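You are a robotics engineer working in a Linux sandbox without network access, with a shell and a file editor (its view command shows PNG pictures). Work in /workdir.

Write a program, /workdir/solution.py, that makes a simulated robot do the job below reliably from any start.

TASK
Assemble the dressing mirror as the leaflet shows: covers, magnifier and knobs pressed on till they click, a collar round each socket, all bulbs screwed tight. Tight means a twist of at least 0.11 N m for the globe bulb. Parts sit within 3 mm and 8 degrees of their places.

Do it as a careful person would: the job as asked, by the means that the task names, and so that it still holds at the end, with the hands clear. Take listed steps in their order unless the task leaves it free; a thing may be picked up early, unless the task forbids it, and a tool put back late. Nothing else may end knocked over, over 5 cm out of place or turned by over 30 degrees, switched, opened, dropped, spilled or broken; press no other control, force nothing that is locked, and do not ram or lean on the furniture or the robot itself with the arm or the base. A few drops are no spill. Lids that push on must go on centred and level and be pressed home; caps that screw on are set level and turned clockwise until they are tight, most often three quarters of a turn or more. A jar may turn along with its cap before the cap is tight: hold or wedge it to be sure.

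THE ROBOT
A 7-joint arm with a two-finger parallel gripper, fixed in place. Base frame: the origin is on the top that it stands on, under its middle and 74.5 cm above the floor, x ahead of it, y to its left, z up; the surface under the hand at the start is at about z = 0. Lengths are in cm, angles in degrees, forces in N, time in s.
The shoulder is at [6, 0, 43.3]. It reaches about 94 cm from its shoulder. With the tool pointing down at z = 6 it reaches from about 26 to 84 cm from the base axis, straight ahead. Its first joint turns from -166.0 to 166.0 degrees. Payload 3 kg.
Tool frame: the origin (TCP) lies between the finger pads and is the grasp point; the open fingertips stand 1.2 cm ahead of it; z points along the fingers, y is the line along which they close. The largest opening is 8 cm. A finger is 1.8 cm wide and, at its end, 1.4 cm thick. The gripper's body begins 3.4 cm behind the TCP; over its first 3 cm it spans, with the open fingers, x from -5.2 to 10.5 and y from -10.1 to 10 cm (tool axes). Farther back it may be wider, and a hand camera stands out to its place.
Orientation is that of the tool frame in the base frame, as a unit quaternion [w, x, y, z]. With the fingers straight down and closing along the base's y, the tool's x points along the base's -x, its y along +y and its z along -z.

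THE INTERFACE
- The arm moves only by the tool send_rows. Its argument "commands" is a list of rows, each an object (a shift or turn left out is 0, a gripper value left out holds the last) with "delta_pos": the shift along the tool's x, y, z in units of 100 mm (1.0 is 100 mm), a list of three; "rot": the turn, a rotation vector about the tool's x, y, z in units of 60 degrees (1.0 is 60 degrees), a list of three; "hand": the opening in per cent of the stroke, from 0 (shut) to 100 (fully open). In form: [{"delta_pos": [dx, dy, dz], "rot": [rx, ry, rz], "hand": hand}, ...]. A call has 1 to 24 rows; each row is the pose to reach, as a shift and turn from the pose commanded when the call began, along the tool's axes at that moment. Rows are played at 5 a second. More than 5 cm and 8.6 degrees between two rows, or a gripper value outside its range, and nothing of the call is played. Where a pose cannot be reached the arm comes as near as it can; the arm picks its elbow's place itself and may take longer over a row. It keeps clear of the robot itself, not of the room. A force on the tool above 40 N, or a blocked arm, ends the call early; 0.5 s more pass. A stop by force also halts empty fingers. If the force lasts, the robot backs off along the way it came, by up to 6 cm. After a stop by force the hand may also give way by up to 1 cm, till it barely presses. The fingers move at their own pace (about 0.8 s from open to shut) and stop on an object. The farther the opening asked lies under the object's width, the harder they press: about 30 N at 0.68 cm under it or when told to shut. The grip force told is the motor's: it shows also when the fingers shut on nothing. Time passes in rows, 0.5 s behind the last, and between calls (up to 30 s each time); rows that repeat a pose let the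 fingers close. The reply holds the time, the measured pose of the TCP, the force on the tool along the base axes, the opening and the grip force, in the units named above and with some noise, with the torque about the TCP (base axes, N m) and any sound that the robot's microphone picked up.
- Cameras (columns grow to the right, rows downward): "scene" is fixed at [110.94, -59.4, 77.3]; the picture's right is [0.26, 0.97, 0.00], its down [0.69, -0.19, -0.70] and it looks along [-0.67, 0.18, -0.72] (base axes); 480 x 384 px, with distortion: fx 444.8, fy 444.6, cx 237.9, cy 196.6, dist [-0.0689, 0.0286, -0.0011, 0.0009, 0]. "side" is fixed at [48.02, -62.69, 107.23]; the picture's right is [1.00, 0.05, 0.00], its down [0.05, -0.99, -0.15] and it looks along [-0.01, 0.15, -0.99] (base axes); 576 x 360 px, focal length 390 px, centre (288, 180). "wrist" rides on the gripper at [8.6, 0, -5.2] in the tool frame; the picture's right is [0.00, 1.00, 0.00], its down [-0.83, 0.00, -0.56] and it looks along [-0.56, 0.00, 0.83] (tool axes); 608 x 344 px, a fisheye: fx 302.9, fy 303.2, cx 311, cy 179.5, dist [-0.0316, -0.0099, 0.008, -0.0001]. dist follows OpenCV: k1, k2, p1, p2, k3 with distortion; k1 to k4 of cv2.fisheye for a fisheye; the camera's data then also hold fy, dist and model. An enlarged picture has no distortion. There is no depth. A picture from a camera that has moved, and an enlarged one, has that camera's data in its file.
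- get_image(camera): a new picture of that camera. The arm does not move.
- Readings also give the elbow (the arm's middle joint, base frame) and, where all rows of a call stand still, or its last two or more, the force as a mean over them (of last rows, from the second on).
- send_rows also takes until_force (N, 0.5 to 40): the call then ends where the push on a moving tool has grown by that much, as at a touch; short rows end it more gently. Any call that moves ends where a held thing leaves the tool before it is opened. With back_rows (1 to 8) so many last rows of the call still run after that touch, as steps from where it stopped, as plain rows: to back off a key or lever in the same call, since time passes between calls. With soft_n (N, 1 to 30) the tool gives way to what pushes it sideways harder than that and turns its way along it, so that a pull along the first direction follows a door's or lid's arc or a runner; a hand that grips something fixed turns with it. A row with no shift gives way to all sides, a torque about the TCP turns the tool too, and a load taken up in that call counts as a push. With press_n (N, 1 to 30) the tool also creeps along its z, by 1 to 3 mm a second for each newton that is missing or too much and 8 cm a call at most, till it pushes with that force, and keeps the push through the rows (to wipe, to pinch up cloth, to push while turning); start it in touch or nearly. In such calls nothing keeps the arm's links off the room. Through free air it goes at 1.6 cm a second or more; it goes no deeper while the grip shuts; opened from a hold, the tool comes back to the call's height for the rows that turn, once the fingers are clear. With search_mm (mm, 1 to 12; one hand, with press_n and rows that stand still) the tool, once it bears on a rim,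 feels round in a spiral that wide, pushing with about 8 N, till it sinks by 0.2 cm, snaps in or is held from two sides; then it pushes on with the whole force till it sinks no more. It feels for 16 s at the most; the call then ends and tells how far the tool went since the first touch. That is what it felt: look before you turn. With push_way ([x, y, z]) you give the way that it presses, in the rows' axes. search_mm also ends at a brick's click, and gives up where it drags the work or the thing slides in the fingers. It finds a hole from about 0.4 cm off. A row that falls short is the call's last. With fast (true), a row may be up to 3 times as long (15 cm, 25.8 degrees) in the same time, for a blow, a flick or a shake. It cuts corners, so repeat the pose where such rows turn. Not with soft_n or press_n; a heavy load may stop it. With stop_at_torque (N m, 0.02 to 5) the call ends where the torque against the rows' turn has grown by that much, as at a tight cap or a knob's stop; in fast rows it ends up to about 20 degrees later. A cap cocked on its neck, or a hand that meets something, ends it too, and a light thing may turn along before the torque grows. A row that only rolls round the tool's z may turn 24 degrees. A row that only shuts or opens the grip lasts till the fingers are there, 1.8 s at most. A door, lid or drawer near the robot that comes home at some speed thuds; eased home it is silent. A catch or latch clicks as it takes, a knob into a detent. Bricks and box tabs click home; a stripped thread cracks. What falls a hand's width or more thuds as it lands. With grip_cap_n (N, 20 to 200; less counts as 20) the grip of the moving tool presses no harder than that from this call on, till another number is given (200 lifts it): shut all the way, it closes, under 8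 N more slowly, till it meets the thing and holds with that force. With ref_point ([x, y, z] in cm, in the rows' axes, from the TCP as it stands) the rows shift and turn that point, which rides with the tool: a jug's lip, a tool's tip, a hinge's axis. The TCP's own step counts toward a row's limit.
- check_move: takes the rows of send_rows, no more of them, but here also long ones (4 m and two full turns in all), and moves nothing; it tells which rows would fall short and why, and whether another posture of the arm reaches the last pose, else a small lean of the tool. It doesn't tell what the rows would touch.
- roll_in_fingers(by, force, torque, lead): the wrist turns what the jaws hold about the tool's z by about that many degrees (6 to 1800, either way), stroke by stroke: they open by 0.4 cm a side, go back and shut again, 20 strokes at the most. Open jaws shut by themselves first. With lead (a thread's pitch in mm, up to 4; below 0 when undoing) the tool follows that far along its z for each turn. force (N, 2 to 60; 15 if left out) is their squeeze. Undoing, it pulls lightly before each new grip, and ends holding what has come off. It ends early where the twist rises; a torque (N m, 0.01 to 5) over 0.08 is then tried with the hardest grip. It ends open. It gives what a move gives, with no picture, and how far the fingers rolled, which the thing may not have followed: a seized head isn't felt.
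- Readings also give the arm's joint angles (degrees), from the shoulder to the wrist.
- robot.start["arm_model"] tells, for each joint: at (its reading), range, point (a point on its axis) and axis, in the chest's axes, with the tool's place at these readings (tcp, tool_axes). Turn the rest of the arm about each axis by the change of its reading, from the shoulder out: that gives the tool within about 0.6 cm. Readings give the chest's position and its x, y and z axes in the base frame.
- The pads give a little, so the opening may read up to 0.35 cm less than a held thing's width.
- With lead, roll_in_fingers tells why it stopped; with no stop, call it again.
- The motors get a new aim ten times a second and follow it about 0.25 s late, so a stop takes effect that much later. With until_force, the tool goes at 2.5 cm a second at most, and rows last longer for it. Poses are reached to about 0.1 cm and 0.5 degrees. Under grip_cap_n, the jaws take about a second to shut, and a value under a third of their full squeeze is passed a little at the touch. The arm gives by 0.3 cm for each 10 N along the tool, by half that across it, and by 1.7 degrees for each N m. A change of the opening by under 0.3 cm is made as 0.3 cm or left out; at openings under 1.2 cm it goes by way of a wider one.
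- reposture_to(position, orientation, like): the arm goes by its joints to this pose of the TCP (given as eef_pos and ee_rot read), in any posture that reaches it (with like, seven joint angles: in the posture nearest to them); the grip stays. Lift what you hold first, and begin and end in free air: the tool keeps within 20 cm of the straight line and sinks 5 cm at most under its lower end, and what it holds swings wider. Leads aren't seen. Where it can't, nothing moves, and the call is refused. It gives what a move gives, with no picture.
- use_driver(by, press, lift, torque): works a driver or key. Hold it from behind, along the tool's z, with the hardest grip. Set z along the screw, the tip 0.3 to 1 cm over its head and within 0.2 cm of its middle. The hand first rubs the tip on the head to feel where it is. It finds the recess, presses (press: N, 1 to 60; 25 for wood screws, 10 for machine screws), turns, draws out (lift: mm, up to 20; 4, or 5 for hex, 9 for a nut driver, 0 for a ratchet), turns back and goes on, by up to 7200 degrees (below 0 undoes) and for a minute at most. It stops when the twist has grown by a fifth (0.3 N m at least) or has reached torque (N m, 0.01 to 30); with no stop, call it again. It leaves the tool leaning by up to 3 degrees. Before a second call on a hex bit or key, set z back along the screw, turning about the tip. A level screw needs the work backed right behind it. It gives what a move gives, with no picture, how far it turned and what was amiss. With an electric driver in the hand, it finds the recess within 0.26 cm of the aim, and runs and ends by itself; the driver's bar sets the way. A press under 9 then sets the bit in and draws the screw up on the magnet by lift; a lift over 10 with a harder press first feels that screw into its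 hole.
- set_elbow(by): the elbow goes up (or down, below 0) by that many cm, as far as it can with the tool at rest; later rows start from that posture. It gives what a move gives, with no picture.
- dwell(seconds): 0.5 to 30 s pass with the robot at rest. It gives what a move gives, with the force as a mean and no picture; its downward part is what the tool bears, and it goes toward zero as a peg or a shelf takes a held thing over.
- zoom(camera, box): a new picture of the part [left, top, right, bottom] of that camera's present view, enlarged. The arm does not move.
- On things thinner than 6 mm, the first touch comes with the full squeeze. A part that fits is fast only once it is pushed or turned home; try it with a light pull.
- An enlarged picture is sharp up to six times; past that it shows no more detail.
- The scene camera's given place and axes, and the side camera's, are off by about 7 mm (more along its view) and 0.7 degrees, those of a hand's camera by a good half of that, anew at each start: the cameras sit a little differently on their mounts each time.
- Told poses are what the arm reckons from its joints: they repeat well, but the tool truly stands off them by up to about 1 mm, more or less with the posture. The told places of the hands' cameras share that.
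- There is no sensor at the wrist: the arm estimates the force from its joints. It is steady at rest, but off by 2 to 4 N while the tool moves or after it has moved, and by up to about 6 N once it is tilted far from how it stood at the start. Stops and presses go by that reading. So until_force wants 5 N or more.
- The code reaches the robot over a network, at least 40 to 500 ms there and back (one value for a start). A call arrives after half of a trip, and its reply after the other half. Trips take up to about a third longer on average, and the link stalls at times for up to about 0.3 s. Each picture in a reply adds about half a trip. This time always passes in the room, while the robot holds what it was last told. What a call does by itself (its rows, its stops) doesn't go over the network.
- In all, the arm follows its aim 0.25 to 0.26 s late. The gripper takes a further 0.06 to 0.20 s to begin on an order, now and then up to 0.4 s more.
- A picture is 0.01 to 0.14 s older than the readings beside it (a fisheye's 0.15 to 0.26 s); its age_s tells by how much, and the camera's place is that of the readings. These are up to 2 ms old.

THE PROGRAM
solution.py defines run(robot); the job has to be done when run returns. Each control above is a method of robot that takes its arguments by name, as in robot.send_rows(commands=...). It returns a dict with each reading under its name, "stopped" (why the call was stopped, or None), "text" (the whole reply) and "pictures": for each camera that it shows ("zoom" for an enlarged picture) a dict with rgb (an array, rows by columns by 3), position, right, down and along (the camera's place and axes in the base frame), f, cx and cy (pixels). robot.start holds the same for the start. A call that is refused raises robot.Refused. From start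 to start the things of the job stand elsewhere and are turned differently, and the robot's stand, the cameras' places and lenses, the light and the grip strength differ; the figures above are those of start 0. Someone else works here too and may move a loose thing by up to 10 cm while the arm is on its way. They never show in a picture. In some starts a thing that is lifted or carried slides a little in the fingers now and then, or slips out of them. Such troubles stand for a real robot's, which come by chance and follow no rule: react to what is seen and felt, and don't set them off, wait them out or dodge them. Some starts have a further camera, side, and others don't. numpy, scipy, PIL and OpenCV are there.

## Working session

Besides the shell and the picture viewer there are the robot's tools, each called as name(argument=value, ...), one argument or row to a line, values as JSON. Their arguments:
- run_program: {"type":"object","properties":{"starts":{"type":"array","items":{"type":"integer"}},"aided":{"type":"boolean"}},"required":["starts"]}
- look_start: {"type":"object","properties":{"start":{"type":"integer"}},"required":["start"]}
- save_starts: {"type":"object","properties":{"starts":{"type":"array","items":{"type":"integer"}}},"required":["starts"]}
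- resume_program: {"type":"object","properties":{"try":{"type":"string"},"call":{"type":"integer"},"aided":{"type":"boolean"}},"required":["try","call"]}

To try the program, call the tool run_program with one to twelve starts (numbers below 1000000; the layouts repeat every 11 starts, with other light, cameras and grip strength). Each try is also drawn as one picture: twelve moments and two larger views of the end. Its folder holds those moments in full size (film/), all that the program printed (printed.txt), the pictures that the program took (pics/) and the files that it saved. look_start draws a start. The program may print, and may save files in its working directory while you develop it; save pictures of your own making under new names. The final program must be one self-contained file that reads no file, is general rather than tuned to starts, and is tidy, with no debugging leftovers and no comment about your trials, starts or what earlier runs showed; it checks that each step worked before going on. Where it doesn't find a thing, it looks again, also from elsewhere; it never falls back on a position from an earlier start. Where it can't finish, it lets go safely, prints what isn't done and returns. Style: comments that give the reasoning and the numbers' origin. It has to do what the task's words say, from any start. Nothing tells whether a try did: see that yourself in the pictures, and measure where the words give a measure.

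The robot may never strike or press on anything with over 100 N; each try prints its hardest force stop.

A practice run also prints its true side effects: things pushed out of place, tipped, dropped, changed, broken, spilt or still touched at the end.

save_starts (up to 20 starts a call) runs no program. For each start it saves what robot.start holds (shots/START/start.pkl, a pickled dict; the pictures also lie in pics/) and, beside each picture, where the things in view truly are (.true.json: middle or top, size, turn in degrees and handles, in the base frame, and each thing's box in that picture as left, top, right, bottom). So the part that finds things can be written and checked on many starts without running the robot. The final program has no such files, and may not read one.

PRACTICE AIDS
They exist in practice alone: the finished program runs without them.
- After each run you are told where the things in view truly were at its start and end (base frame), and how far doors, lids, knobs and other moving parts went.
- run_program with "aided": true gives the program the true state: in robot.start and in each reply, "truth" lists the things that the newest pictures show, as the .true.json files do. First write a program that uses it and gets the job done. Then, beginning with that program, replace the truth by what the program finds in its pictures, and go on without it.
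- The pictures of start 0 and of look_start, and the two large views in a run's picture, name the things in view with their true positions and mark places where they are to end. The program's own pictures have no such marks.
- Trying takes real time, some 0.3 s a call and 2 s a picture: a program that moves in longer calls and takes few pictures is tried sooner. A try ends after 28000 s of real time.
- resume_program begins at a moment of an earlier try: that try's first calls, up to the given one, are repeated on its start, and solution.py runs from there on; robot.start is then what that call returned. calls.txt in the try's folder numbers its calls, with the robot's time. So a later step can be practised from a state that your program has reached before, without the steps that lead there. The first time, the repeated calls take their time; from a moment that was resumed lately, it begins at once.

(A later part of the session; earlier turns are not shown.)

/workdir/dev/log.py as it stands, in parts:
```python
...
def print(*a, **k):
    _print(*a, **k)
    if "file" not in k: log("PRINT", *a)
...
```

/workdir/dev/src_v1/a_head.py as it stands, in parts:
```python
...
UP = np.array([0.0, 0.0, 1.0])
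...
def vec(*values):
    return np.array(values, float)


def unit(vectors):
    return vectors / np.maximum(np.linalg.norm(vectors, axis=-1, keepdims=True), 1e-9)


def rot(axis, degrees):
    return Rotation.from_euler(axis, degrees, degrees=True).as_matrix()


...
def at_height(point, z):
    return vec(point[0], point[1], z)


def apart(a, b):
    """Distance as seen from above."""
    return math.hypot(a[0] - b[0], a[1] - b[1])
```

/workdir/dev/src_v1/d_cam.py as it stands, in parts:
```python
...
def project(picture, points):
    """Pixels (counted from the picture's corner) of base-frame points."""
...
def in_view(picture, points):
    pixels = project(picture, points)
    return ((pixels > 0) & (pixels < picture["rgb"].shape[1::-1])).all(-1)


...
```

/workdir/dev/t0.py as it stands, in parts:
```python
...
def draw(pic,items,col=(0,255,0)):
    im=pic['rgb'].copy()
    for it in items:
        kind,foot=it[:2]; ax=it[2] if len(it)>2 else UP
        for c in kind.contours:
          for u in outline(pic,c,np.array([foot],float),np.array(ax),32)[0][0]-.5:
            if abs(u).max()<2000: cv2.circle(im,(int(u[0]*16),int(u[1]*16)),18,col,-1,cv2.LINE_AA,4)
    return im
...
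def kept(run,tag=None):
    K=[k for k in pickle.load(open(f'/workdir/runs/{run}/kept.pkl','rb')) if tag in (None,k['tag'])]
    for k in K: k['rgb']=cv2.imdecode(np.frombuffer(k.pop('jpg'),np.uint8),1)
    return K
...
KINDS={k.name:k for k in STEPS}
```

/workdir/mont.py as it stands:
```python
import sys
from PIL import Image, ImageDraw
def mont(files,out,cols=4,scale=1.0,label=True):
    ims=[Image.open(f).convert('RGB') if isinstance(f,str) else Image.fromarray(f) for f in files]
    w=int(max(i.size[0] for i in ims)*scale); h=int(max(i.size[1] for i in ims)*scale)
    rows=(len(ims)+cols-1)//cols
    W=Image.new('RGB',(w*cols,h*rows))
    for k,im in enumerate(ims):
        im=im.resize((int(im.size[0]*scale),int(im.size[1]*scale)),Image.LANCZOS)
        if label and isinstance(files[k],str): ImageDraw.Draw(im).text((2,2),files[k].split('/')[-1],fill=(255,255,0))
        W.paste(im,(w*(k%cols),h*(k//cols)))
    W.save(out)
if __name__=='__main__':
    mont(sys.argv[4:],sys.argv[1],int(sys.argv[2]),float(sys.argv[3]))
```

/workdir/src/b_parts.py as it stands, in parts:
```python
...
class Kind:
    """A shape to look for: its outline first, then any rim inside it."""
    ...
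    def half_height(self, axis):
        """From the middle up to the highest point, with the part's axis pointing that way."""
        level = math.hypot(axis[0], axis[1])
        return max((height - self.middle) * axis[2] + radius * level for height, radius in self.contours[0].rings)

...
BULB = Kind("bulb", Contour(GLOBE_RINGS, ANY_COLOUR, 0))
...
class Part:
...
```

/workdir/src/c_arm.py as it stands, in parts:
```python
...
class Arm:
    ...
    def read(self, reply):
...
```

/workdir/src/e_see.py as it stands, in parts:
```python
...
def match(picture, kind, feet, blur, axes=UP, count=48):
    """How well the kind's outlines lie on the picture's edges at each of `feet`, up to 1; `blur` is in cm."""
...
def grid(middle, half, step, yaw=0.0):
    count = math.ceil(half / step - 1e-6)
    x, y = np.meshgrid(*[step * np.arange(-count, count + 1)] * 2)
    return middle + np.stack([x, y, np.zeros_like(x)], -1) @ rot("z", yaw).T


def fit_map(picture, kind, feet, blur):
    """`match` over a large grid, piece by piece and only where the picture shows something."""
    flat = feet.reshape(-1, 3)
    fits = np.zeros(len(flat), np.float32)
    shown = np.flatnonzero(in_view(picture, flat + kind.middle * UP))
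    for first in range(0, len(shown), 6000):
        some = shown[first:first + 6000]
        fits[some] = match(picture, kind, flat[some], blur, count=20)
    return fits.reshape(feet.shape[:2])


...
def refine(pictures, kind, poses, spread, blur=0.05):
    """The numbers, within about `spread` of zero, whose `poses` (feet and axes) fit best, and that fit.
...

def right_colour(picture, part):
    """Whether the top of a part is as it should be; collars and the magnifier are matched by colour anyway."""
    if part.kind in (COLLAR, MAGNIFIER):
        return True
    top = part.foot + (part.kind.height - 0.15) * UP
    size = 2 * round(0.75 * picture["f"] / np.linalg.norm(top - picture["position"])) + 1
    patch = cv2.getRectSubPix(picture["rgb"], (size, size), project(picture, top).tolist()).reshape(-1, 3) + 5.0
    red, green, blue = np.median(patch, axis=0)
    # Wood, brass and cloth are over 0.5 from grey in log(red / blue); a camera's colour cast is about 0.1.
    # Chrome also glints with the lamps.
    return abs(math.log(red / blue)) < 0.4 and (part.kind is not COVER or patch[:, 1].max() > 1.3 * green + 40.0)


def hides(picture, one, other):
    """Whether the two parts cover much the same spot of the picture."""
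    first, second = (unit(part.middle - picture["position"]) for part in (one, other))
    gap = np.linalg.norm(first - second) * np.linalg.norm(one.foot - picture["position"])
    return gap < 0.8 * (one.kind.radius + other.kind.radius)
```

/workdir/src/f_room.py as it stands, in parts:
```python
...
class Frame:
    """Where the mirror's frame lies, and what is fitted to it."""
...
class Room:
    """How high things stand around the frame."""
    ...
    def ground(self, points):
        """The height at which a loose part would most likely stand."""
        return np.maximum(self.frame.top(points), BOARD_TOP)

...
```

```bash
cd /workdir && grep -hE "DROP|skip" runs/015_start*/log.txt | sed 's/array//; s/^ *[0-9.]* #[0-9]* //' | tr -s ' ' | cut -c1-100
```

```text
DROP cover at [-6.89 5.98 9.07] -> []
DROP cover at [-30.87 -9.33 6.93] -> [(([-34.26, -9.37, 1.4 ]), 0)]
DROP magnifier at [-17.55 -7.65 7.43] -> []
DROP knob at [-28.04 -5.37 7.34] -> [(([-30.65, -4.37, 1.6 ]), 0)]
DROP knob at [ 5.88 -8.5 8.99] -> [(([ 6.14, -10.51, 4. ]), 90)]
DROP collar at [10.5 -7.78 9.06] -> [(([ 8.35, -7.92, 4.5 ]), 39)]
DROP collar at [ 3.14 -1.19 8.48] -> [(([-6.85, -1.2 , 4. ]), 0)]
DROP collar at [10.53 7.85 9.04] -> [(([10.56, 7.88, 3.6 ]), 0)]
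DROP collar at [-10.52 -7.77 9. ] -> [(([ -8.46, -17.2 , 0.8 ]), 0)]
DROP collar at [-28.57 2.62 8.53] -> [(([-34.63, 8.73, 1.6 ]), 0)]
DROP collar at [-22.41 2.95 8.15] -> [(([-30.24, 1.93, 1.6 ]), 0)]
DROP bulb at [21.84 6.9 11.38] -> [(([25.76, 8.56, 4.5 ]), 9)]
DROP bulb at [ 2.33 -2.42 12.17] -> []
DROP bulb at [-10.51 -7.76 12.35] -> []
DROP bulb at [10.52 7.75 12.67] -> []
DROP bulb at [16.91 -1.15 12.09] -> []
DROP bulb at [10.47 -7.84 12.75] -> []
skip min() iterable argument is empty
skip min() iterable argument is empty
DROP magnifier at [ -3.81 -10.68 8.62] -> []
DROP knob at [-19.45 -13.32 8.22] -> [(([-26.77, -14.09, 1.6 ]), 0)]
DROP knob at [ 5.79 -8.68 9.01] -> []
DROP collar at [-8.79 -5.09 7.9 ] -> []
DROP collar at [-25.62 -2.21 7.21] -> []
DROP collar at [ 1.56 -0.44 8.54] -> []
DROP collar at [-10.46 -7.85 9. ] -> []
DROP collar at [-15.88 -4.49 8.55] -> []
DROP collar at [-32.13 -5.65 7.5 ] -> []
DROP bulb at [-10.48 7.8 12.34] -> []
DROP bulb at [-0.57 -3.2 11.73] -> []
DROP bulb at [-10.53 -7.8 12.35] -> []
DROP bulb at [13.78 6.82 12.05] -> []
DROP bulb at [13.87 -1.07 12.25] -> []
DROP bulb at [10.45 -7.85 12.81] -> []
DROP cover at [-5.06 8.62 9.27] -> []
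DROP cover at [4.98 8.63 9.31] -> []
DROP magnifier at [-0.06 -8.65 9.06] -> []
DROP knob at [-5.71 -8.58 8.93] -> []
DROP knob at [ -6.11 -10.75 8.57] -> []
DROP collar at [-15.03 -2.49 7.78] -> []
DROP collar at [-5.56 -2.52 8.31] -> []
DROP collar at [-14.09 -1.29 8.03] -> []
skip the fingers were stopped short of the collar
skip the fingers were stopped short of the collar
DROP collar at [-15.56 5.48 8.14] -> []
DROP bulb at [-10.47 7.77 12.4 ] -> []
DROP bulb at [-10.49 0.05 12.37] -> []
DROP bulb at [-10.48 -7.78 12.4 ] -> []
DROP bulb at [15.28 2.36 12.13] -> []
DROP bulb at [31.5 -3.75 11.03] -> []
DROP bulb at [10.35 -7.76 12.8 ] -> []
DROP cover at [-6.88 5.81 9.02] -> []
DROP cover at [-11.78 -5.21 8.15] -> [(([-19.92, -8.37, 2.7 ]), 0)]
DROP magnifier at [-5.83 -9.34 8.45] -> []
DROP knob at [-13. -9.13 8.5 ] -> [(([-21.42, -8.27, 1.6 ]), 0)]
DROP knob at [ -1.76 -10.78 8.65] -> [(([ -80.42, -139.23, -73.3 ]), 90)]
DROP collar at [-27.74 1.6 7.21] -> [(([-27.72, 1.8 , 1.6 ]), 0)]
DROP collar at [10.52 -0.02 8.9 ] -> [(([10.44, -0.1 , 3.6 ]), 0)]
DROP collar at [-17.22 0.75 7.34] -> [(([-20.35, 1.18, 1.6 ]), 0)]
DROP collar at [-32.22 -1.23 7.45] -> [(([-34.63, 3.39, 1.6 ]), 0)]
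DROP collar at [-10.47 0.03 8.95] -> [(([-10.51, -0.02, 3.6 ]), 0)]
DROP collar at [-25.17 1.1 7.85] -> [(([-32.94, 0.27, 1.6 ]), 0)]
DROP bulb at [-0.74 3.37 12.02] -> [(([-1.63, 3.56, 6.9 ]), 180)]
DROP bulb at [ 9.29 -7.3 12.06] -> [(([16.73, -8.97, 2.6 ]), 50)]
DROP bulb at [ -1.55 -12.09 11.76] -> [(([ 33.25, -17.76, 4.5 ]), 0)]
DROP bulb at [10.5 7.82 12.53] -> [(([ 4.07, 14.69, 1.8 ]), 70)]
DROP bulb at [10.52 0.01 12.71] -> [(([25.59, 14.17, 1.8 ]), 70)]
skip min() iterable argument is empty
```

```bash
cd /workdir && cat > dev/w1.py <<'E'
exec(open('/workdir/dev/t0.py').read())
ims=[]
for s in (0,9):
    K=kept(f'015_start{s}','close'); seen=set()
    for k in K:
        t=k['truth']
        if t['tilt']==0 and abs(t['foot_top_z'][0]-.8)<.05 or k['ident'] in seen: continue
        seen.add(k['ident']); print(s,k['ident'],t['name'],t['centre'],t['tilt'],t['yaw'],t['foot_top_z'])
        ims.append(cv2.resize(k['rgb'],(300,300),interpolation=cv2.INTER_AREA))
mont(ims,'pics/w1.png',5,0.85)
E
python3 dev/w1.py
```

```text
0 4 dimmer knob [49.3, -49.0, 4.0] 90 23.0 [2.3, 5.7]
0 5 socket collar [51.5, -46.4, 4.5] 39 -1.0 [2.7, 6.3]
0 6 socket collar [36.3, -39.7, 4.0] 0 -2.0 [3.2, 4.8]
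0 7 socket collar [53.7, -30.6, 3.6] 0 1.0 [2.8, 4.4]
0 8 socket collar [34.7, -55.7, 0.8] 0 -34.0 [0.0, 1.6]
0 11 globe bulb [68.9, -29.9, 4.5] 9 -9.0 [0.4, 8.5]
9 1 screw cover [24.5, -40.8, 2.7] 0 0.0 [2.1, 3.3]
9 6 socket collar [54.2, -30.4, 3.6] 0 10.0 [2.8, 4.4]
9 9 socket collar [33.3, -31.8, 3.6] 0 -90.0 [2.8, 4.4]
9 11 globe bulb [41.9, -27.6, 6.9] 180 161.0 [3.2, 10.5]
9 12 globe bulb [61.1, -38.8, 2.6] 50 -35.0 [-2.0, 7.2]
9 14 globe bulb [46.8, -16.1, 1.8] 70 -135.0 [-2.5, 6.0]
9 15 globe bulb [68.3, -15.1, 1.8] 70 -124.0 [-2.2, 5.7]
```

View /workdir/pics/w1.png

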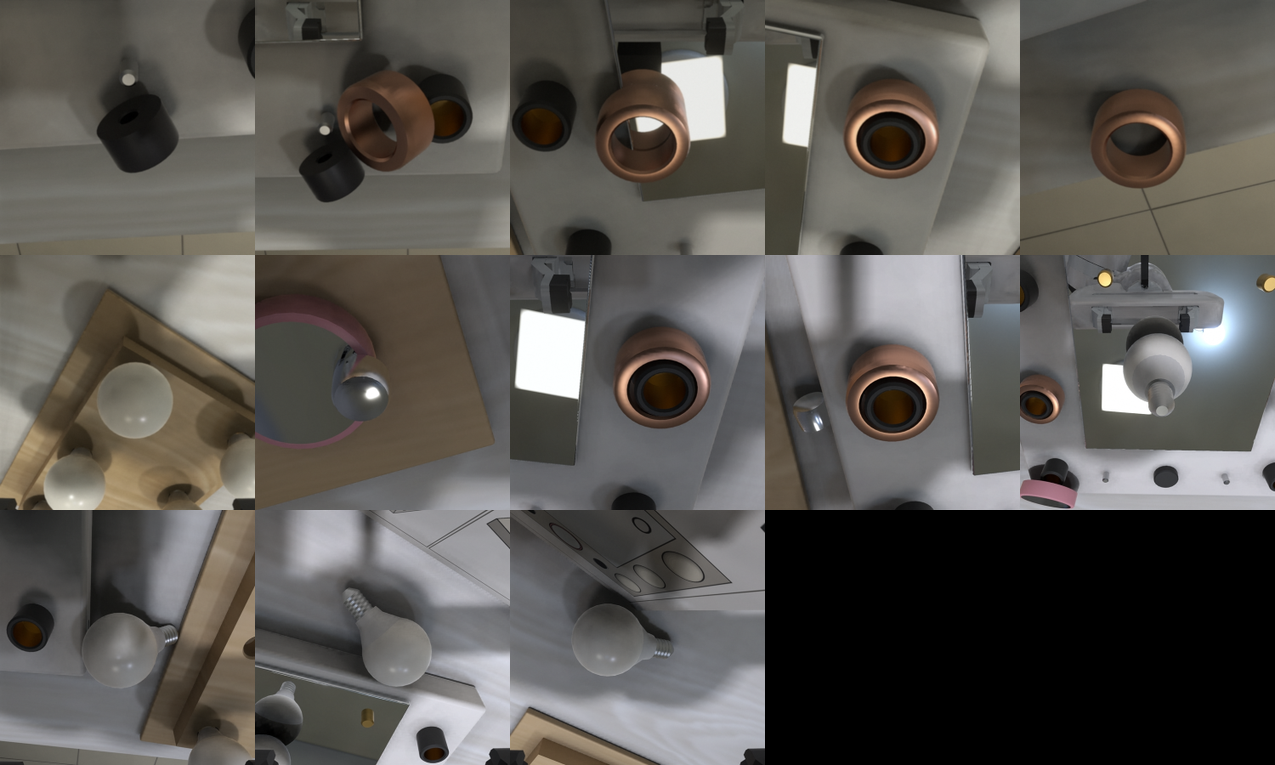

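```bash
cd /workdir && python3 - <<'E'
p='src/e_see.py'; s=open(p).read()
s=s.replace('''def fit_map(picture, kind, feet, blur):''','''def fit_map(picture, kind, feet, blur, axis=UP):''')
s=s.replace("in_view(picture, flat + kind.middle * UP))","in_view(picture, flat + kind.middle * axis))")
s=s.replace("match(picture, kind, flat[some], blur, count=20)","match(picture, kind, flat[some], blur, axis, count=20)")
s=s.replace('''def right_colour(''','''def polish(pictures, kind, part, reach, turn, blur):
    """The part, shifted by up to about `reach` and turned by up to about `turn` (radians), as it fits the pictures best."""
    def poses(values):
        axes = unit(part.axis + values[:, 3:] @ np.linalg.svd(part.axis[None])[2][1:])
        return part.middle + values[:, :3] - part.kind.middle * axes, axes

    values, fit = refine(pictures, kind, poses, vec(reach, reach, reach, turn, turn), blur)
    feet, axes = poses(values[None])
    return Part(part.kind, feet[0], fit, axes[0])


def tumbled(picture, kind, ground):
    """The parts of that kind, in any attitude, that the picture seems to show over a grid of points 0.3 cm apart."""
    attitudes = [(axis, 0.0) for axis in spread_axes(30)] if kind is not BULB else [(UP, lift) for lift in (-0.5, 1.0, 2.5)]
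    shape, feet, fits = Kind(kind.name, kind.contours[0]), [], []
    for axis, lift in attitudes:
        feet.append(ground + (kind.half_height(axis) + lift) * UP - kind.middle * axis)
        fits.append(fit_map(picture, shape, feet[-1], 0.15, axis))
    best, fits = np.argmax(fits, 0), np.max(fits, 0)
    peaks = np.argwhere((fits == cv2.dilate(fits, np.ones((9, 9), np.uint8))) & (fits > 0.25))
    return [Part(kind, feet[best[y, x]][y, x], float(fits[y, x]), attitudes[best[y, x]][0]) for y, x in peaks]


def spread_axes(step):
    """Directions from straight up to level, about `step` degrees apart."""
    return [rot("z", way) @ rot("y", tilt) @ UP for tilt in range(0, 91, step)
            for way in np.linspace(0, 360, max(round(360 * math.sin(math.radians(tilt)) / step), 1), endpoint=False)]


def right_colour(''')
s=s.replace("    top = part.foot + (part.kind.height - 0.15) * UP\n","    top = at_height(part.middle, part.top - 0.15)\n")
open(p,'w').write(s)
E
cat > dev/w2.py <<'E'
exec(open('/workdir/dev/t0.py').read())
from multiprocessing import Pool
def one(s):
    K=kept(f'015_start{s}','survey'); out=[]
    for ident in sorted({k['ident'] for k in K}):
        ks=[k for k in K if k['ident']==ident]; k=ks[0]; kind=KINDS[k['kind']]
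        room=Room(Frame(k['place'])); room.loose=[Part(KINDS[n],f) for n,f in k['loose']]
        t0=time.time(); C=[]
        for p in ks:
            g=grid(p['middle'],8.4,.3,k['yaw']); g[...,2]=room.ground(g)
            c=[c for c in tumbled(p,kind,g) if not any(o.kind is kind and hides(p,c,o) for o in room.loose)]
            C+=[(x,p) for x in c]
        C.sort(key=lambda c:-c[0].fit); n=len(C)
        C=[(polish([p],Kind(kind.name,kind.contours[0]),c,.4,.3,.1),c.fit,p) for c,_,p in [(c,0,p) for c,p in C[:8]]]
        C=[c for c in C if right_colour(c[2],c[0])]
        C.sort(key=lambda c:-c[0].fit)
        t=k['truth']
        print(s,ident,kind.name[:4],n,'T' if t else '-',t and t['tilt'],' '.join(f"{c.fit:.2f}/{f:.2f}@{c.tilt:.0f}"+('*' if t and apart(c.middle,t['centre'])<2.2 else '') for c,f,p in C[:4]),round(time.time()-t0),flush=True)
        if C:
            c,f,p=C[0]; u=project(p,c.middle); im=draw(p,[(kind,c.foot,c.axis)])
            im=cv2.getRectSubPix(im,(150,150),u.tolist()); cv2.putText(im,f"{s}.{ident} {kind.name[:3]} {c.fit:.2f}",(2,12),0,.42,(255,255,0))
            out.append(im)
    return out
mont(sum(Pool(2).map(one,(0,3,6,9)),[]),'pics/w2.png',10,0.9)
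E
OMP_NUM_THREADS=1 python3 dev/w2.py | sort -n -k1 -k2 | grep -E " T "
```

```text
0 1 cove 14 T 0 0.63/0.62@51 0.58/0.58@50 0.51/0.41@40 0.50/0.56@30 6
0 3 knob 16 T 0 0.70/0.70@43* 0.29/0.32@84 5
0 4 knob 12 T 90 0.69/0.64@20 0.68/0.64@23 5
0 5 coll 2 T 39 0.47/0.56@36* 0.46/0.53@31* 3
0 6 coll 3 T 0 0.64/0.63@1* 0.64/0.65@1* 0.43/0.49@38 3
0 7 coll 5 T 0 0.69/0.54@4* 0.68/0.66@4* 0.64/0.66@27* 0.62/0.61@51* 4
0 8 coll 3 T 0 0.66/0.63@1* 0.59/0.59@53 0.58/0.40@37* 3
0 9 coll 1 T 0 0.59/0.61@2* 3
0 10 coll 3 T 0 0.57/0.56@2* 0.52/0.54@30 0.51/0.51@6 3
0 11 bulb 11 T 9 0.59/0.40@15* 0.43/0.48@9 0.25/0.30@0 4
3 1 knob 13 T 0 0.67/0.65@45* 4
9 1 cove 23 T 0 0.47/0.56@93 0.45/0.40@86* 0.37/0.41@48 5
9 3 knob 10 T 0 0.62/0.66@8* 0.43/0.45@48 0.42/0.46@48 0.26/0.33@33 4
9 4 knob 5 T 90 0.58/0.60@32 0.55/0.27@36 4
9 5 coll 5 T 0 0.64/0.61@12* 0.63/0.61@16* 0.63/0.56@11* 0.62/0.58@17* 4
9 6 coll 4 T 0 0.71/0.69@4* 0.71/0.54@4* 0.67/0.69@22* 0.61/0.63@55* 3
9 7 coll 3 T 0 0.64/0.60@4* 0.64/0.64@11* 0.58/0.57@16 4
9 8 coll 3 T 0 0.64/0.55@6 0.64/0.57@2 0.63/0.55@10 3
9 9 coll 5 T 0 0.70/0.58@6* 0.70/0.55@6* 0.70/0.70@18* 0.65/0.64@57* 4
9 10 coll 9 T 0 0.68/0.69@0 0.66/0.57@5 0.65/0.63@6 0.62/0.58@2 4
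9 11 bulb 8 T 180 0.70/0.56@18* 0.69/0.47@15* 0.68/0.54@18* 0.68/0.42@2* 4
9 12 bulb 8 T 50 0.61/0.46@6 0.57/0.37@9* 0.25/0.26@3 0.22/0.28@1 3
9 13 bulb 7 T 0 0.57/0.37@22 0.57/0.54@6 0.56/0.41@5 0.28/0.39@2 3
9 14 bulb 10 T 70 0.66/0.46@4 0.40/0.29@7* 0.38/0.29@8 0.33/0.31@14 3
9 15 bulb 14 T 70 0.75/0.57@14 0.65/0.47@2* 0.58/0.39@8 0.37/0.32@6 3
```

View /workdir/pics/w2.png

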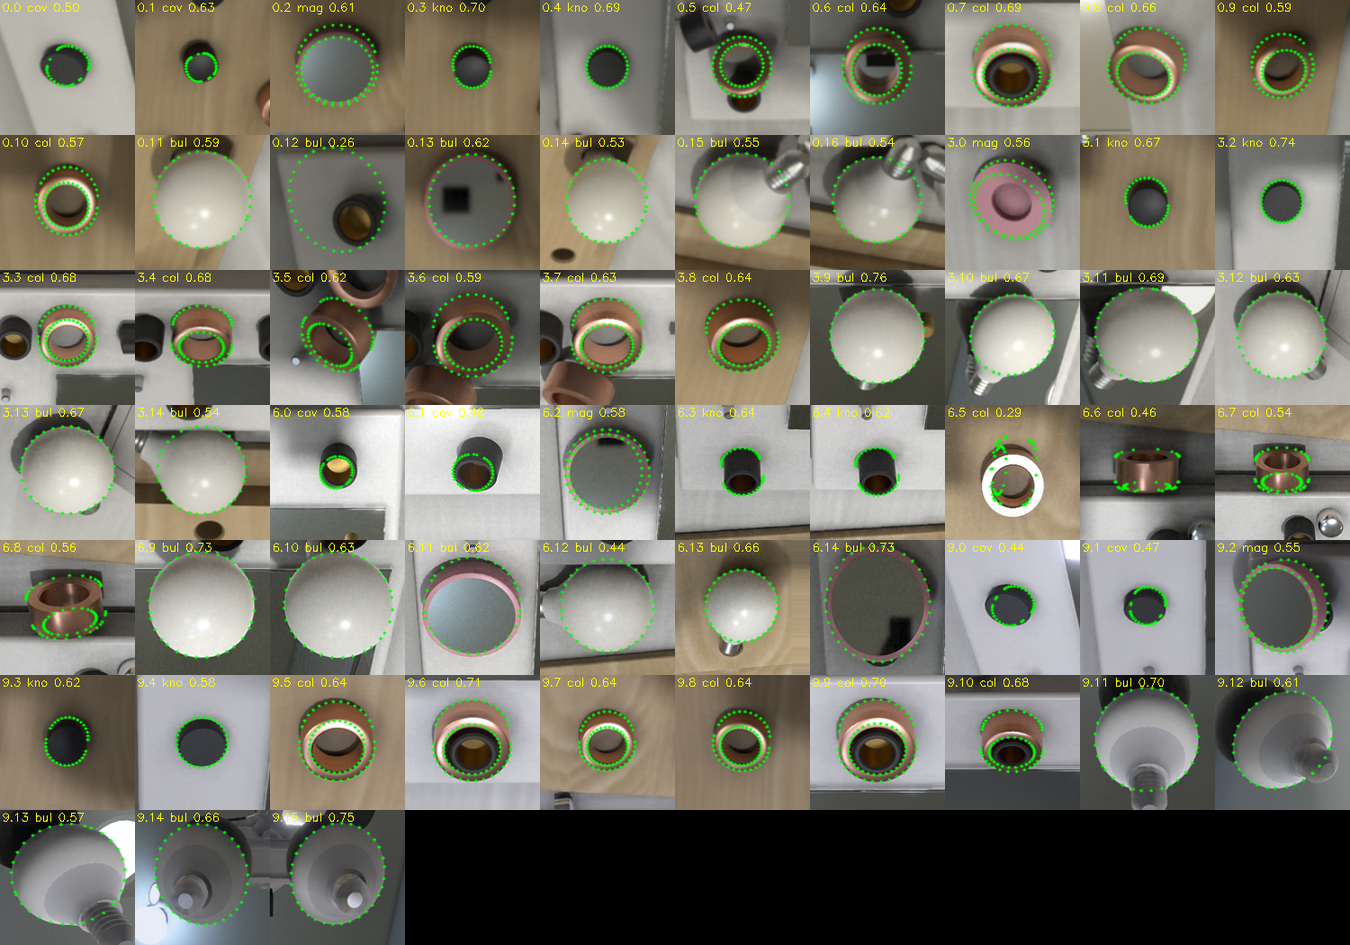

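```bash
cd /workdir && cat build.sh && wc -l src/*.py dev/*.py && cat src/a_head.py src/b_parts.py src/c_arm.py
```

```text
#!/bin/bash
# usage: build.sh [extra dev files]
cd /workdir && cat src/*.py "$@" > solution.py && python3 -c "import ast;ast.parse(open('solution.py').read())" && wc -l solution.py
    48 src/a_head.py
    93 src/b_parts.py
   179 src/c_arm.py
    75 src/d_cam.py
   163 src/e_see.py
   158 src/f_room.py
   467 src/g_job.py
    86 dev/base.py
    84 dev/base2.py
    35 dev/collect.py
    67 dev/drop.py
    67 dev/log.py
    12 dev/m1.py
    31 dev/m2.py
    22 dev/m3.py
    10 dev/m4.py
    10 dev/m5.py
     2 dev/nobulb.py
     2 dev/onlybulb.py
    26 dev/stat.py
    23 dev/t0.py
    11 dev/t1.py
    21 dev/t2.py
    16 dev/t3.py
    21 dev/t4.py
    21 dev/t5.py
    30 dev/t6.py
    13 dev/t7.py
     5 dev/t8.py
    11 dev/t9.py
    10 dev/u1.py
    13 dev/u2.py
    21 dev/u3.py
    12 dev/u4.py
     9 dev/u5.py
    27 dev/u6.py
    13 dev/u7.py
     6 dev/u8.py
     6 dev/v1.py
    10 dev/v2.py
    70 dev/vis0.py
    10 dev/w1.py
    24 dev/w2.py
  2040 total
"""Assembles the dressing mirror in the leaflet's order: covers, magnifier, knobs, collars, bulbs.

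Lengths are in cm, angles in degrees, forces in N. Every part is a turned shape of known size, so it is
found by laying its outline over the pictures. The frame's six sockets also calibrate the hand camera.
"""
import math
from dataclasses import dataclass

import cv2
import numpy as np
from scipy.optimize import least_squares
from scipy.spatial.transform import Rotation

UP = np.array([0.0, 0.0, 1.0])


class Trouble(Exception):
    """A step did not work out."""


def vec(*values):
    return np.array(values, float)


def unit(vectors):
    return vectors / np.maximum(np.linalg.norm(vectors, axis=-1, keepdims=True), 1e-9)


def rot(axis, degrees):
    return Rotation.from_euler(axis, degrees, degrees=True).as_matrix()


def heading(degrees):
    return rot("z", degrees)[:, 0]


def wrap(degrees, middle=0.0):
    return (degrees - middle + 180.0) % 360.0 - 180.0 + middle


def at_height(point, z):
    return vec(point[0], point[1], z)


def apart(a, b):
    """Distance as seen from above."""
    return math.hypot(a[0] - b[0], a[1] - b[1])



# ------------------------------------------------------------------------------------------ the parts
# All sizes are measured on hand-camera pictures of the kit.

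# Weights on the logarithms of red, green and blue. Those that sum to zero are blind to shadows.
DARK = ((-0.33, -0.33, -0.33),)
RED = ((2.0, -2.0, 0.0),)
PINK = ((1.0, -2.0, 1.0),)
YELLOW = ((2.0, 0.0, -2.0),)
ANY_COLOUR = ((0.6, 0.6, 0.6), (3.0, 0.0, -3.0))


@dataclass(frozen=True)
class Contour:
    """The outline of a turned shape, given as rings (height over the foot, radius)."""
    rings: tuple
    tint: tuple
    sign: int = 1           # 1: the inside has more of the tint, -1: less, 0: either
    shows: str = "all"      # of a piece of a longer shape only the "tip" or the "flanks" are edges


class Kind:
    """A shape to look for: its outline first, then any rim inside it."""

    def __init__(self, name, *contours):
        self.name, self.contours = name, contours
        heights, radii = zip(*contours[0].rings)
        self.height, self.middle, self.radius = heights[-1], (heights[0] + heights[-1]) / 2, max(radii)

    def half_height(self, axis):
        """From the middle up to the highest point, with the part's axis pointing that way."""
        level = math.hypot(axis[0], axis[1])
        return max((height - self.middle) * axis[2] + radius * level for height, radius in self.contours[0].rings)

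    def on_glass(self):
        """The shape together with its mirror image."""
        first = self.contours[0]
        rings = tuple((-height, radius) for height, radius in first.rings[::-1]) + first.rings
        return Kind(self.name, Contour(rings, first.tint, first.sign), *self.contours[1:])


GLOBE, GLOBE_HEIGHT = 2.25, 5.05        # a bulb's radius, and its middle over its foot
PITCH = 0.28                            # of its thread
GLOBE_RINGS = tuple((GLOBE_HEIGHT + GLOBE * math.sin(a), GLOBE * math.cos(a)) for a in np.radians(range(-60, 91, 10)))

COVER = Kind("cover", Contour(((0.0, 0.9), (0.7, 0.9), (1.1, 0.82), (1.2, 0.66)), ANY_COLOUR, 0))
MAGNIFIER = Kind("magnifier", Contour(((0.0, 2.6), (1.15, 2.6), (1.3, 2.52)), PINK), Contour(((1.3, 2.3),), PINK, -1))
KNOB = Kind("knob", Contour(((0.0, 1.2), (1.35, 1.2), (1.5, 1.12)), DARK))
COLLAR = Kind("collar", Contour(((0.0, 1.8), (1.35, 1.8), (1.6, 1.66)), RED), Contour(((1.6, 1.3),), ANY_COLOUR, 0))
BULB = Kind("bulb", Contour(GLOBE_RINGS, ANY_COLOUR, 0))
BARE_BULB = Kind("bulb", *BULB.contours, Contour(((-0.05, 0.2), (0.1, 0.37), (0.5, 0.68)), ANY_COLOUR, 0, "tip"),
                 Contour(((0.5, 0.685), (1.7, 0.685)), ANY_COLOUR, 0, "flanks"))
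SOCKET = Kind("socket", Contour(((0.0, 1.1), (1.65, 1.1), (1.8, 0.95)), DARK))
MOUTH = Kind("socket's mouth", Contour(((1.75, 0.8),), YELLOW))
BOSS = Kind("boss", Contour(((0.0, 1.2), (0.6, 1.2)), DARK))
STUD = Kind("stud", Contour(((0.42, 0.45), (0.5, 0.37)), YELLOW)).on_glass()
SHAFT = Kind("shaft", Contour(((0.0, 0.3), (0.9, 0.3)), ANY_COLOUR, 0))

TABLE_TOP, BOARD_TOP, TRAY_TOP, FRAME_TOP, GLASS_TOP = 0.0, 0.8, 2.6, 2.8, 3.2

# Where the parts' feet belong, from the frame's middle; its y points from the boss to the studs.
STUDS = ((-5.0, 8.6, GLASS_TOP), (5.0, 8.6, GLASS_TOP))
BOSSES = ((0.0, -8.6, FRAME_TOP),)
SHAFTS = ((-5.8, -8.6, FRAME_TOP), (5.8, -8.6, FRAME_TOP))
SOCKETS = tuple((x, y, FRAME_TOP) for x in (-10.5, 10.5) for y in (7.8, 0.0, -7.8))

# The leaflet's order: each kind of part, what it goes onto, and where.
STEPS = {COVER: (STUD, STUDS), MAGNIFIER: (BOSS, BOSSES), KNOB: (SHAFT, SHAFTS),
         COLLAR: (SOCKET, SOCKETS[::-1]), BULB: (SOCKET, SOCKETS)}

# How far over its place a part rests on its peg before it is pressed or screwed home.
RESTS = {COVER: 0.15, MAGNIFIER: 0.15, KNOB: 0.2, COLLAR: 0.0, BULB: 0.9}


class Part:
    def __init__(self, kind, foot, fit=1.0, axis=UP):
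        self.kind, self.foot, self.axis = kind, foot, axis
        self.fit = fit          # how well its outline matched
        self.tries = 0          # how often the hand has set out for it

    @property
    def middle(self):
        return self.foot + self.kind.middle * self.axis

    @property
    def tilt(self):
        return math.degrees(math.acos(min(self.axis[2], 1.0)))

    @property
    def top(self):
        return self.middle[2] + self.kind.half_height(self.axis)


# ------------------------------------------------------------------------------------------ the arm

SHOULDER = vec(6.0, 0.0, 43.3)
FINGERTIP = 1.2             # the fingertips stand this far ahead of the TCP
FULL_OPENING = 8.0


def bearing(point):
    return math.degrees(math.atan2(point[1] - SHOULDER[1], point[0] - SHOULDER[0]))


def tool_axes(yaw, lean=0.0):
    """Fingers down, the camera looking towards `yaw`; `lean` tips the fingers that way as well."""
    return rot("z", yaw) @ rot("y", -lean) @ np.diag([-1.0, 1.0, -1.0])


def last_joint(point, yaw):
    """Joint 7 with the elbow upright; its range is -209 to 119, so -45 is its middle."""
    return wrap(bearing(point) - yaw, -45.0)


@dataclass
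class Pose:
    point: np.ndarray
    yaw: float
    lean: float = 0.0

    @property
    def axes(self):
        return tool_axes(self.yaw, self.lean)

    def at(self, point):
        return Pose(np.array(point, float), self.yaw, self.lean)

    def shifted(self, by):
        return self.at(self.point + by)

    def raised_to(self, z):
        return self.at(at_height(self.point, z))


def between(start, end, step, arc=False):
    """Poses from `start` to `end`, within a row's limits, turning the way that joint 7 has room for.

    With `arc` the way bends round the shoulder instead of cutting across the stand.
    """
    swing = wrap(bearing(end.point) - bearing(start.point))
    turn = swing - (last_joint(end.point, end.yaw) - last_joint(start.point, start.yaw))
    radii = apart(start.point, SHOULDER), apart(end.point, SHOULDER)
    length = np.linalg.norm(end.point - start.point)
    if arc:
        length = math.hypot(length, math.radians(swing) * max(radii) / 2)
    count = max(1, math.ceil(length / step), math.ceil(math.hypot(turn, end.lean - start.lean) / 8.0))
    poses = []
    for share in np.arange(1, count + 1) / count:
        point = start.point + share * (end.point - start.point)
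        if arc:
            out = heading(bearing(start.point) + share * swing) * (radii[0] + share * (radii[1] - radii[0]))
            point = at_height(SHOULDER + out, point[2])
        poses.append(Pose(point, start.yaw + share * turn, start.lean + share * (end.lean - start.lean)))
    return poses


class Arm:
    """Moves in the base frame. Rows count from the commanded pose, which is not told, so it is tracked here."""

    # Variances of a pose in cm and radians: how closely the arm comes to rest at it, and how little it may be known.
    AT_REST = np.diag([0.05 ** 2] * 3 + [0.004 ** 2] * 3)
    UNKNOWN = np.diag([1.0] * 3 + [0.01 ** 2] * 3)
    GIVE = 0.03                     # cm for each newton along the tool

    def __init__(self, robot):
        self.robot = robot
        self.snapped = False        # whether a snap was heard since this was last cleared
        self.read(robot.start)
        self.adopt()

    def read(self, reply):
        self.point = np.array(reply["eef_pos"], float)
        w, x, y, z = reply["ee_rot"]
        self.axes = Rotation.from_quat([x, y, z, w]).as_matrix()
        self.width, self.joints = reply["width"], reply["joint angles"]
        self.load = reply["force"][2]       # with which the tool bears down
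        self.snapped |= "snap" in str(reply.get("heard"))
        return reply

    def adopt(self):
        """The robot has chosen the commanded pose itself: start again from the measured one."""
        yaw = math.degrees(math.atan2(-self.axes[0, 1], self.axes[1, 1]))
        lean = math.degrees(math.atan2(self.axes[:, 2] @ heading(yaw), -self.axes[2, 2]))
        self.aim, self.aim_axes, self.doubt = Pose(self.point.copy(), yaw, lean), self.axes.copy(), self.UNKNOWN

    def advance(self, pose):
        """Any error in the commanded axes has bent the way to this pose."""
        spread = np.eye(6)
        spread[:3, 3:] = np.cross(pose.point - self.aim.point, np.eye(3))
        self.aim, self.aim_axes, self.doubt = pose, pose.axes, spread @ self.doubt @ spread.T

    def settle(self):
        """Where the tool rests in free air tells where it is commanded to be: a Kalman filter's update."""
        gain = self.doubt @ np.linalg.inv(self.doubt + self.AT_REST)
        turn = Rotation.from_matrix(self.axes @ self.aim_axes.T).as_rotvec()
        change = gain @ np.concatenate([self.point - self.aim.point, turn])
        self.aim = self.aim.shifted(change[:3])
        self.aim_axes = Rotation.from_rotvec(change[3:]).as_matrix() @ self.aim_axes
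        self.doubt = self.doubt - gain @ self.doubt + 0.01 * self.AT_REST

    def rows(self, poses, opening=None):
        rows = []
        for pose in poses:
            row = {"delta_pos": (self.aim_axes.T @ (pose.point - self.aim.point) / 10.0).tolist(),
                   "rot": (Rotation.from_matrix(self.aim_axes.T @ pose.axes).as_rotvec(degrees=True) / 60.0).tolist()}
            if opening is not None:
                row["hand"] = 100.0 * min(opening / FULL_OPENING, 1.0)
            rows.append(row)
        return rows

    def reaches(self, *poses):
        return "fall short" not in self.robot.check_move(commands=self.rows(poses))["text"]

    def play(self, poses, opening=None, **options):
        """Plays poses; returns "" when they all ran, else "touch", "short" or "stop"."""
        for first in range(0, len(poses), 24):
            part, origin = poses[first:first + 24], self.aim.point
            reply = self.read(self.robot.send_rows(commands=self.rows(part, opening), **options))
            why = reply["stopped"] or ""
            if "as much as was asked" in why and "row's line" in why:
                line = unit(part[-1].point - origin)
                self.advance(part[-1].at(origin + line * ((self.point - origin) @ line)))
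                self.doubt[:3, :3] += np.outer(line, line)
                return "touch"
            if why or "out of reach" in reply["text"]:
                self.adopt()
                return "stop" if why else "short"
            self.advance(part[-1])
        return ""

    def go(self, poses, opening=None):
        """A move through free air."""
        ended = self.play(poses + poses[-1:], opening)
        if not ended:
            self.settle()
        return ended

    def move(self, pose, opening=None, step=4.0):
        return self.go(between(self.aim, pose, step), opening)

    def creep(self, pose, step=0.3, force=7.0):
        """A slow move that ends at a touch; the force reading is off by up to 4 N while the arm moves."""
        return self.play(between(self.aim, pose, step) + [pose], until_force=force)

    def feel_around(self, reach):
        """From a rim, spirals out by up to `reach` till the held part sinks in."""
        down = (self.aim_axes.T @ -UP).tolist()
        self.read(self.robot.send_rows(commands=[{}] * 6, press_n=10, push_way=down, search_mm=10 * reach))
        self.adopt()

    def press_till_snap(self, lowest):
        """The arm is a spring, so aiming deeper presses harder, and nothing strikes if the part gives way.

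        Push fits take up to about 25 N, and the reading may be 4 N off; at 40 N the robot would stop.
        """
        for _ in range(7):
            if self.snapped or self.load > 31.0 or self.point[2] < lowest:
                break
            if self.play([self.aim.shifted(-self.GIVE * min(10.0, 34.0 - self.load) * UP)] * 3):
                break
        self.play([self.aim.raised_to(self.point[2] + 0.05)] * 2)

    def straighten(self):
        """The arm's own choice of posture drifts, and may flip the shoulder; that costs reach. Needs room."""
        x, y, z, w = Rotation.from_matrix(self.aim.axes).as_quat()
        upright = [bearing(self.point), 10.0, 0.0, 130.0, 0.0, 40.0, last_joint(self.point, self.aim.yaw)]
        self.read(self.robot.reposture_to(position=self.aim.point.tolist(), orientation=[w, x, y, z], like=upright))
        self.adopt()

    def set_opening(self, opening, **options):
        self.read(self.robot.send_rows(commands=[{"hand": 100.0 * min(opening / FULL_OPENING, 1.0)}], **options))
```

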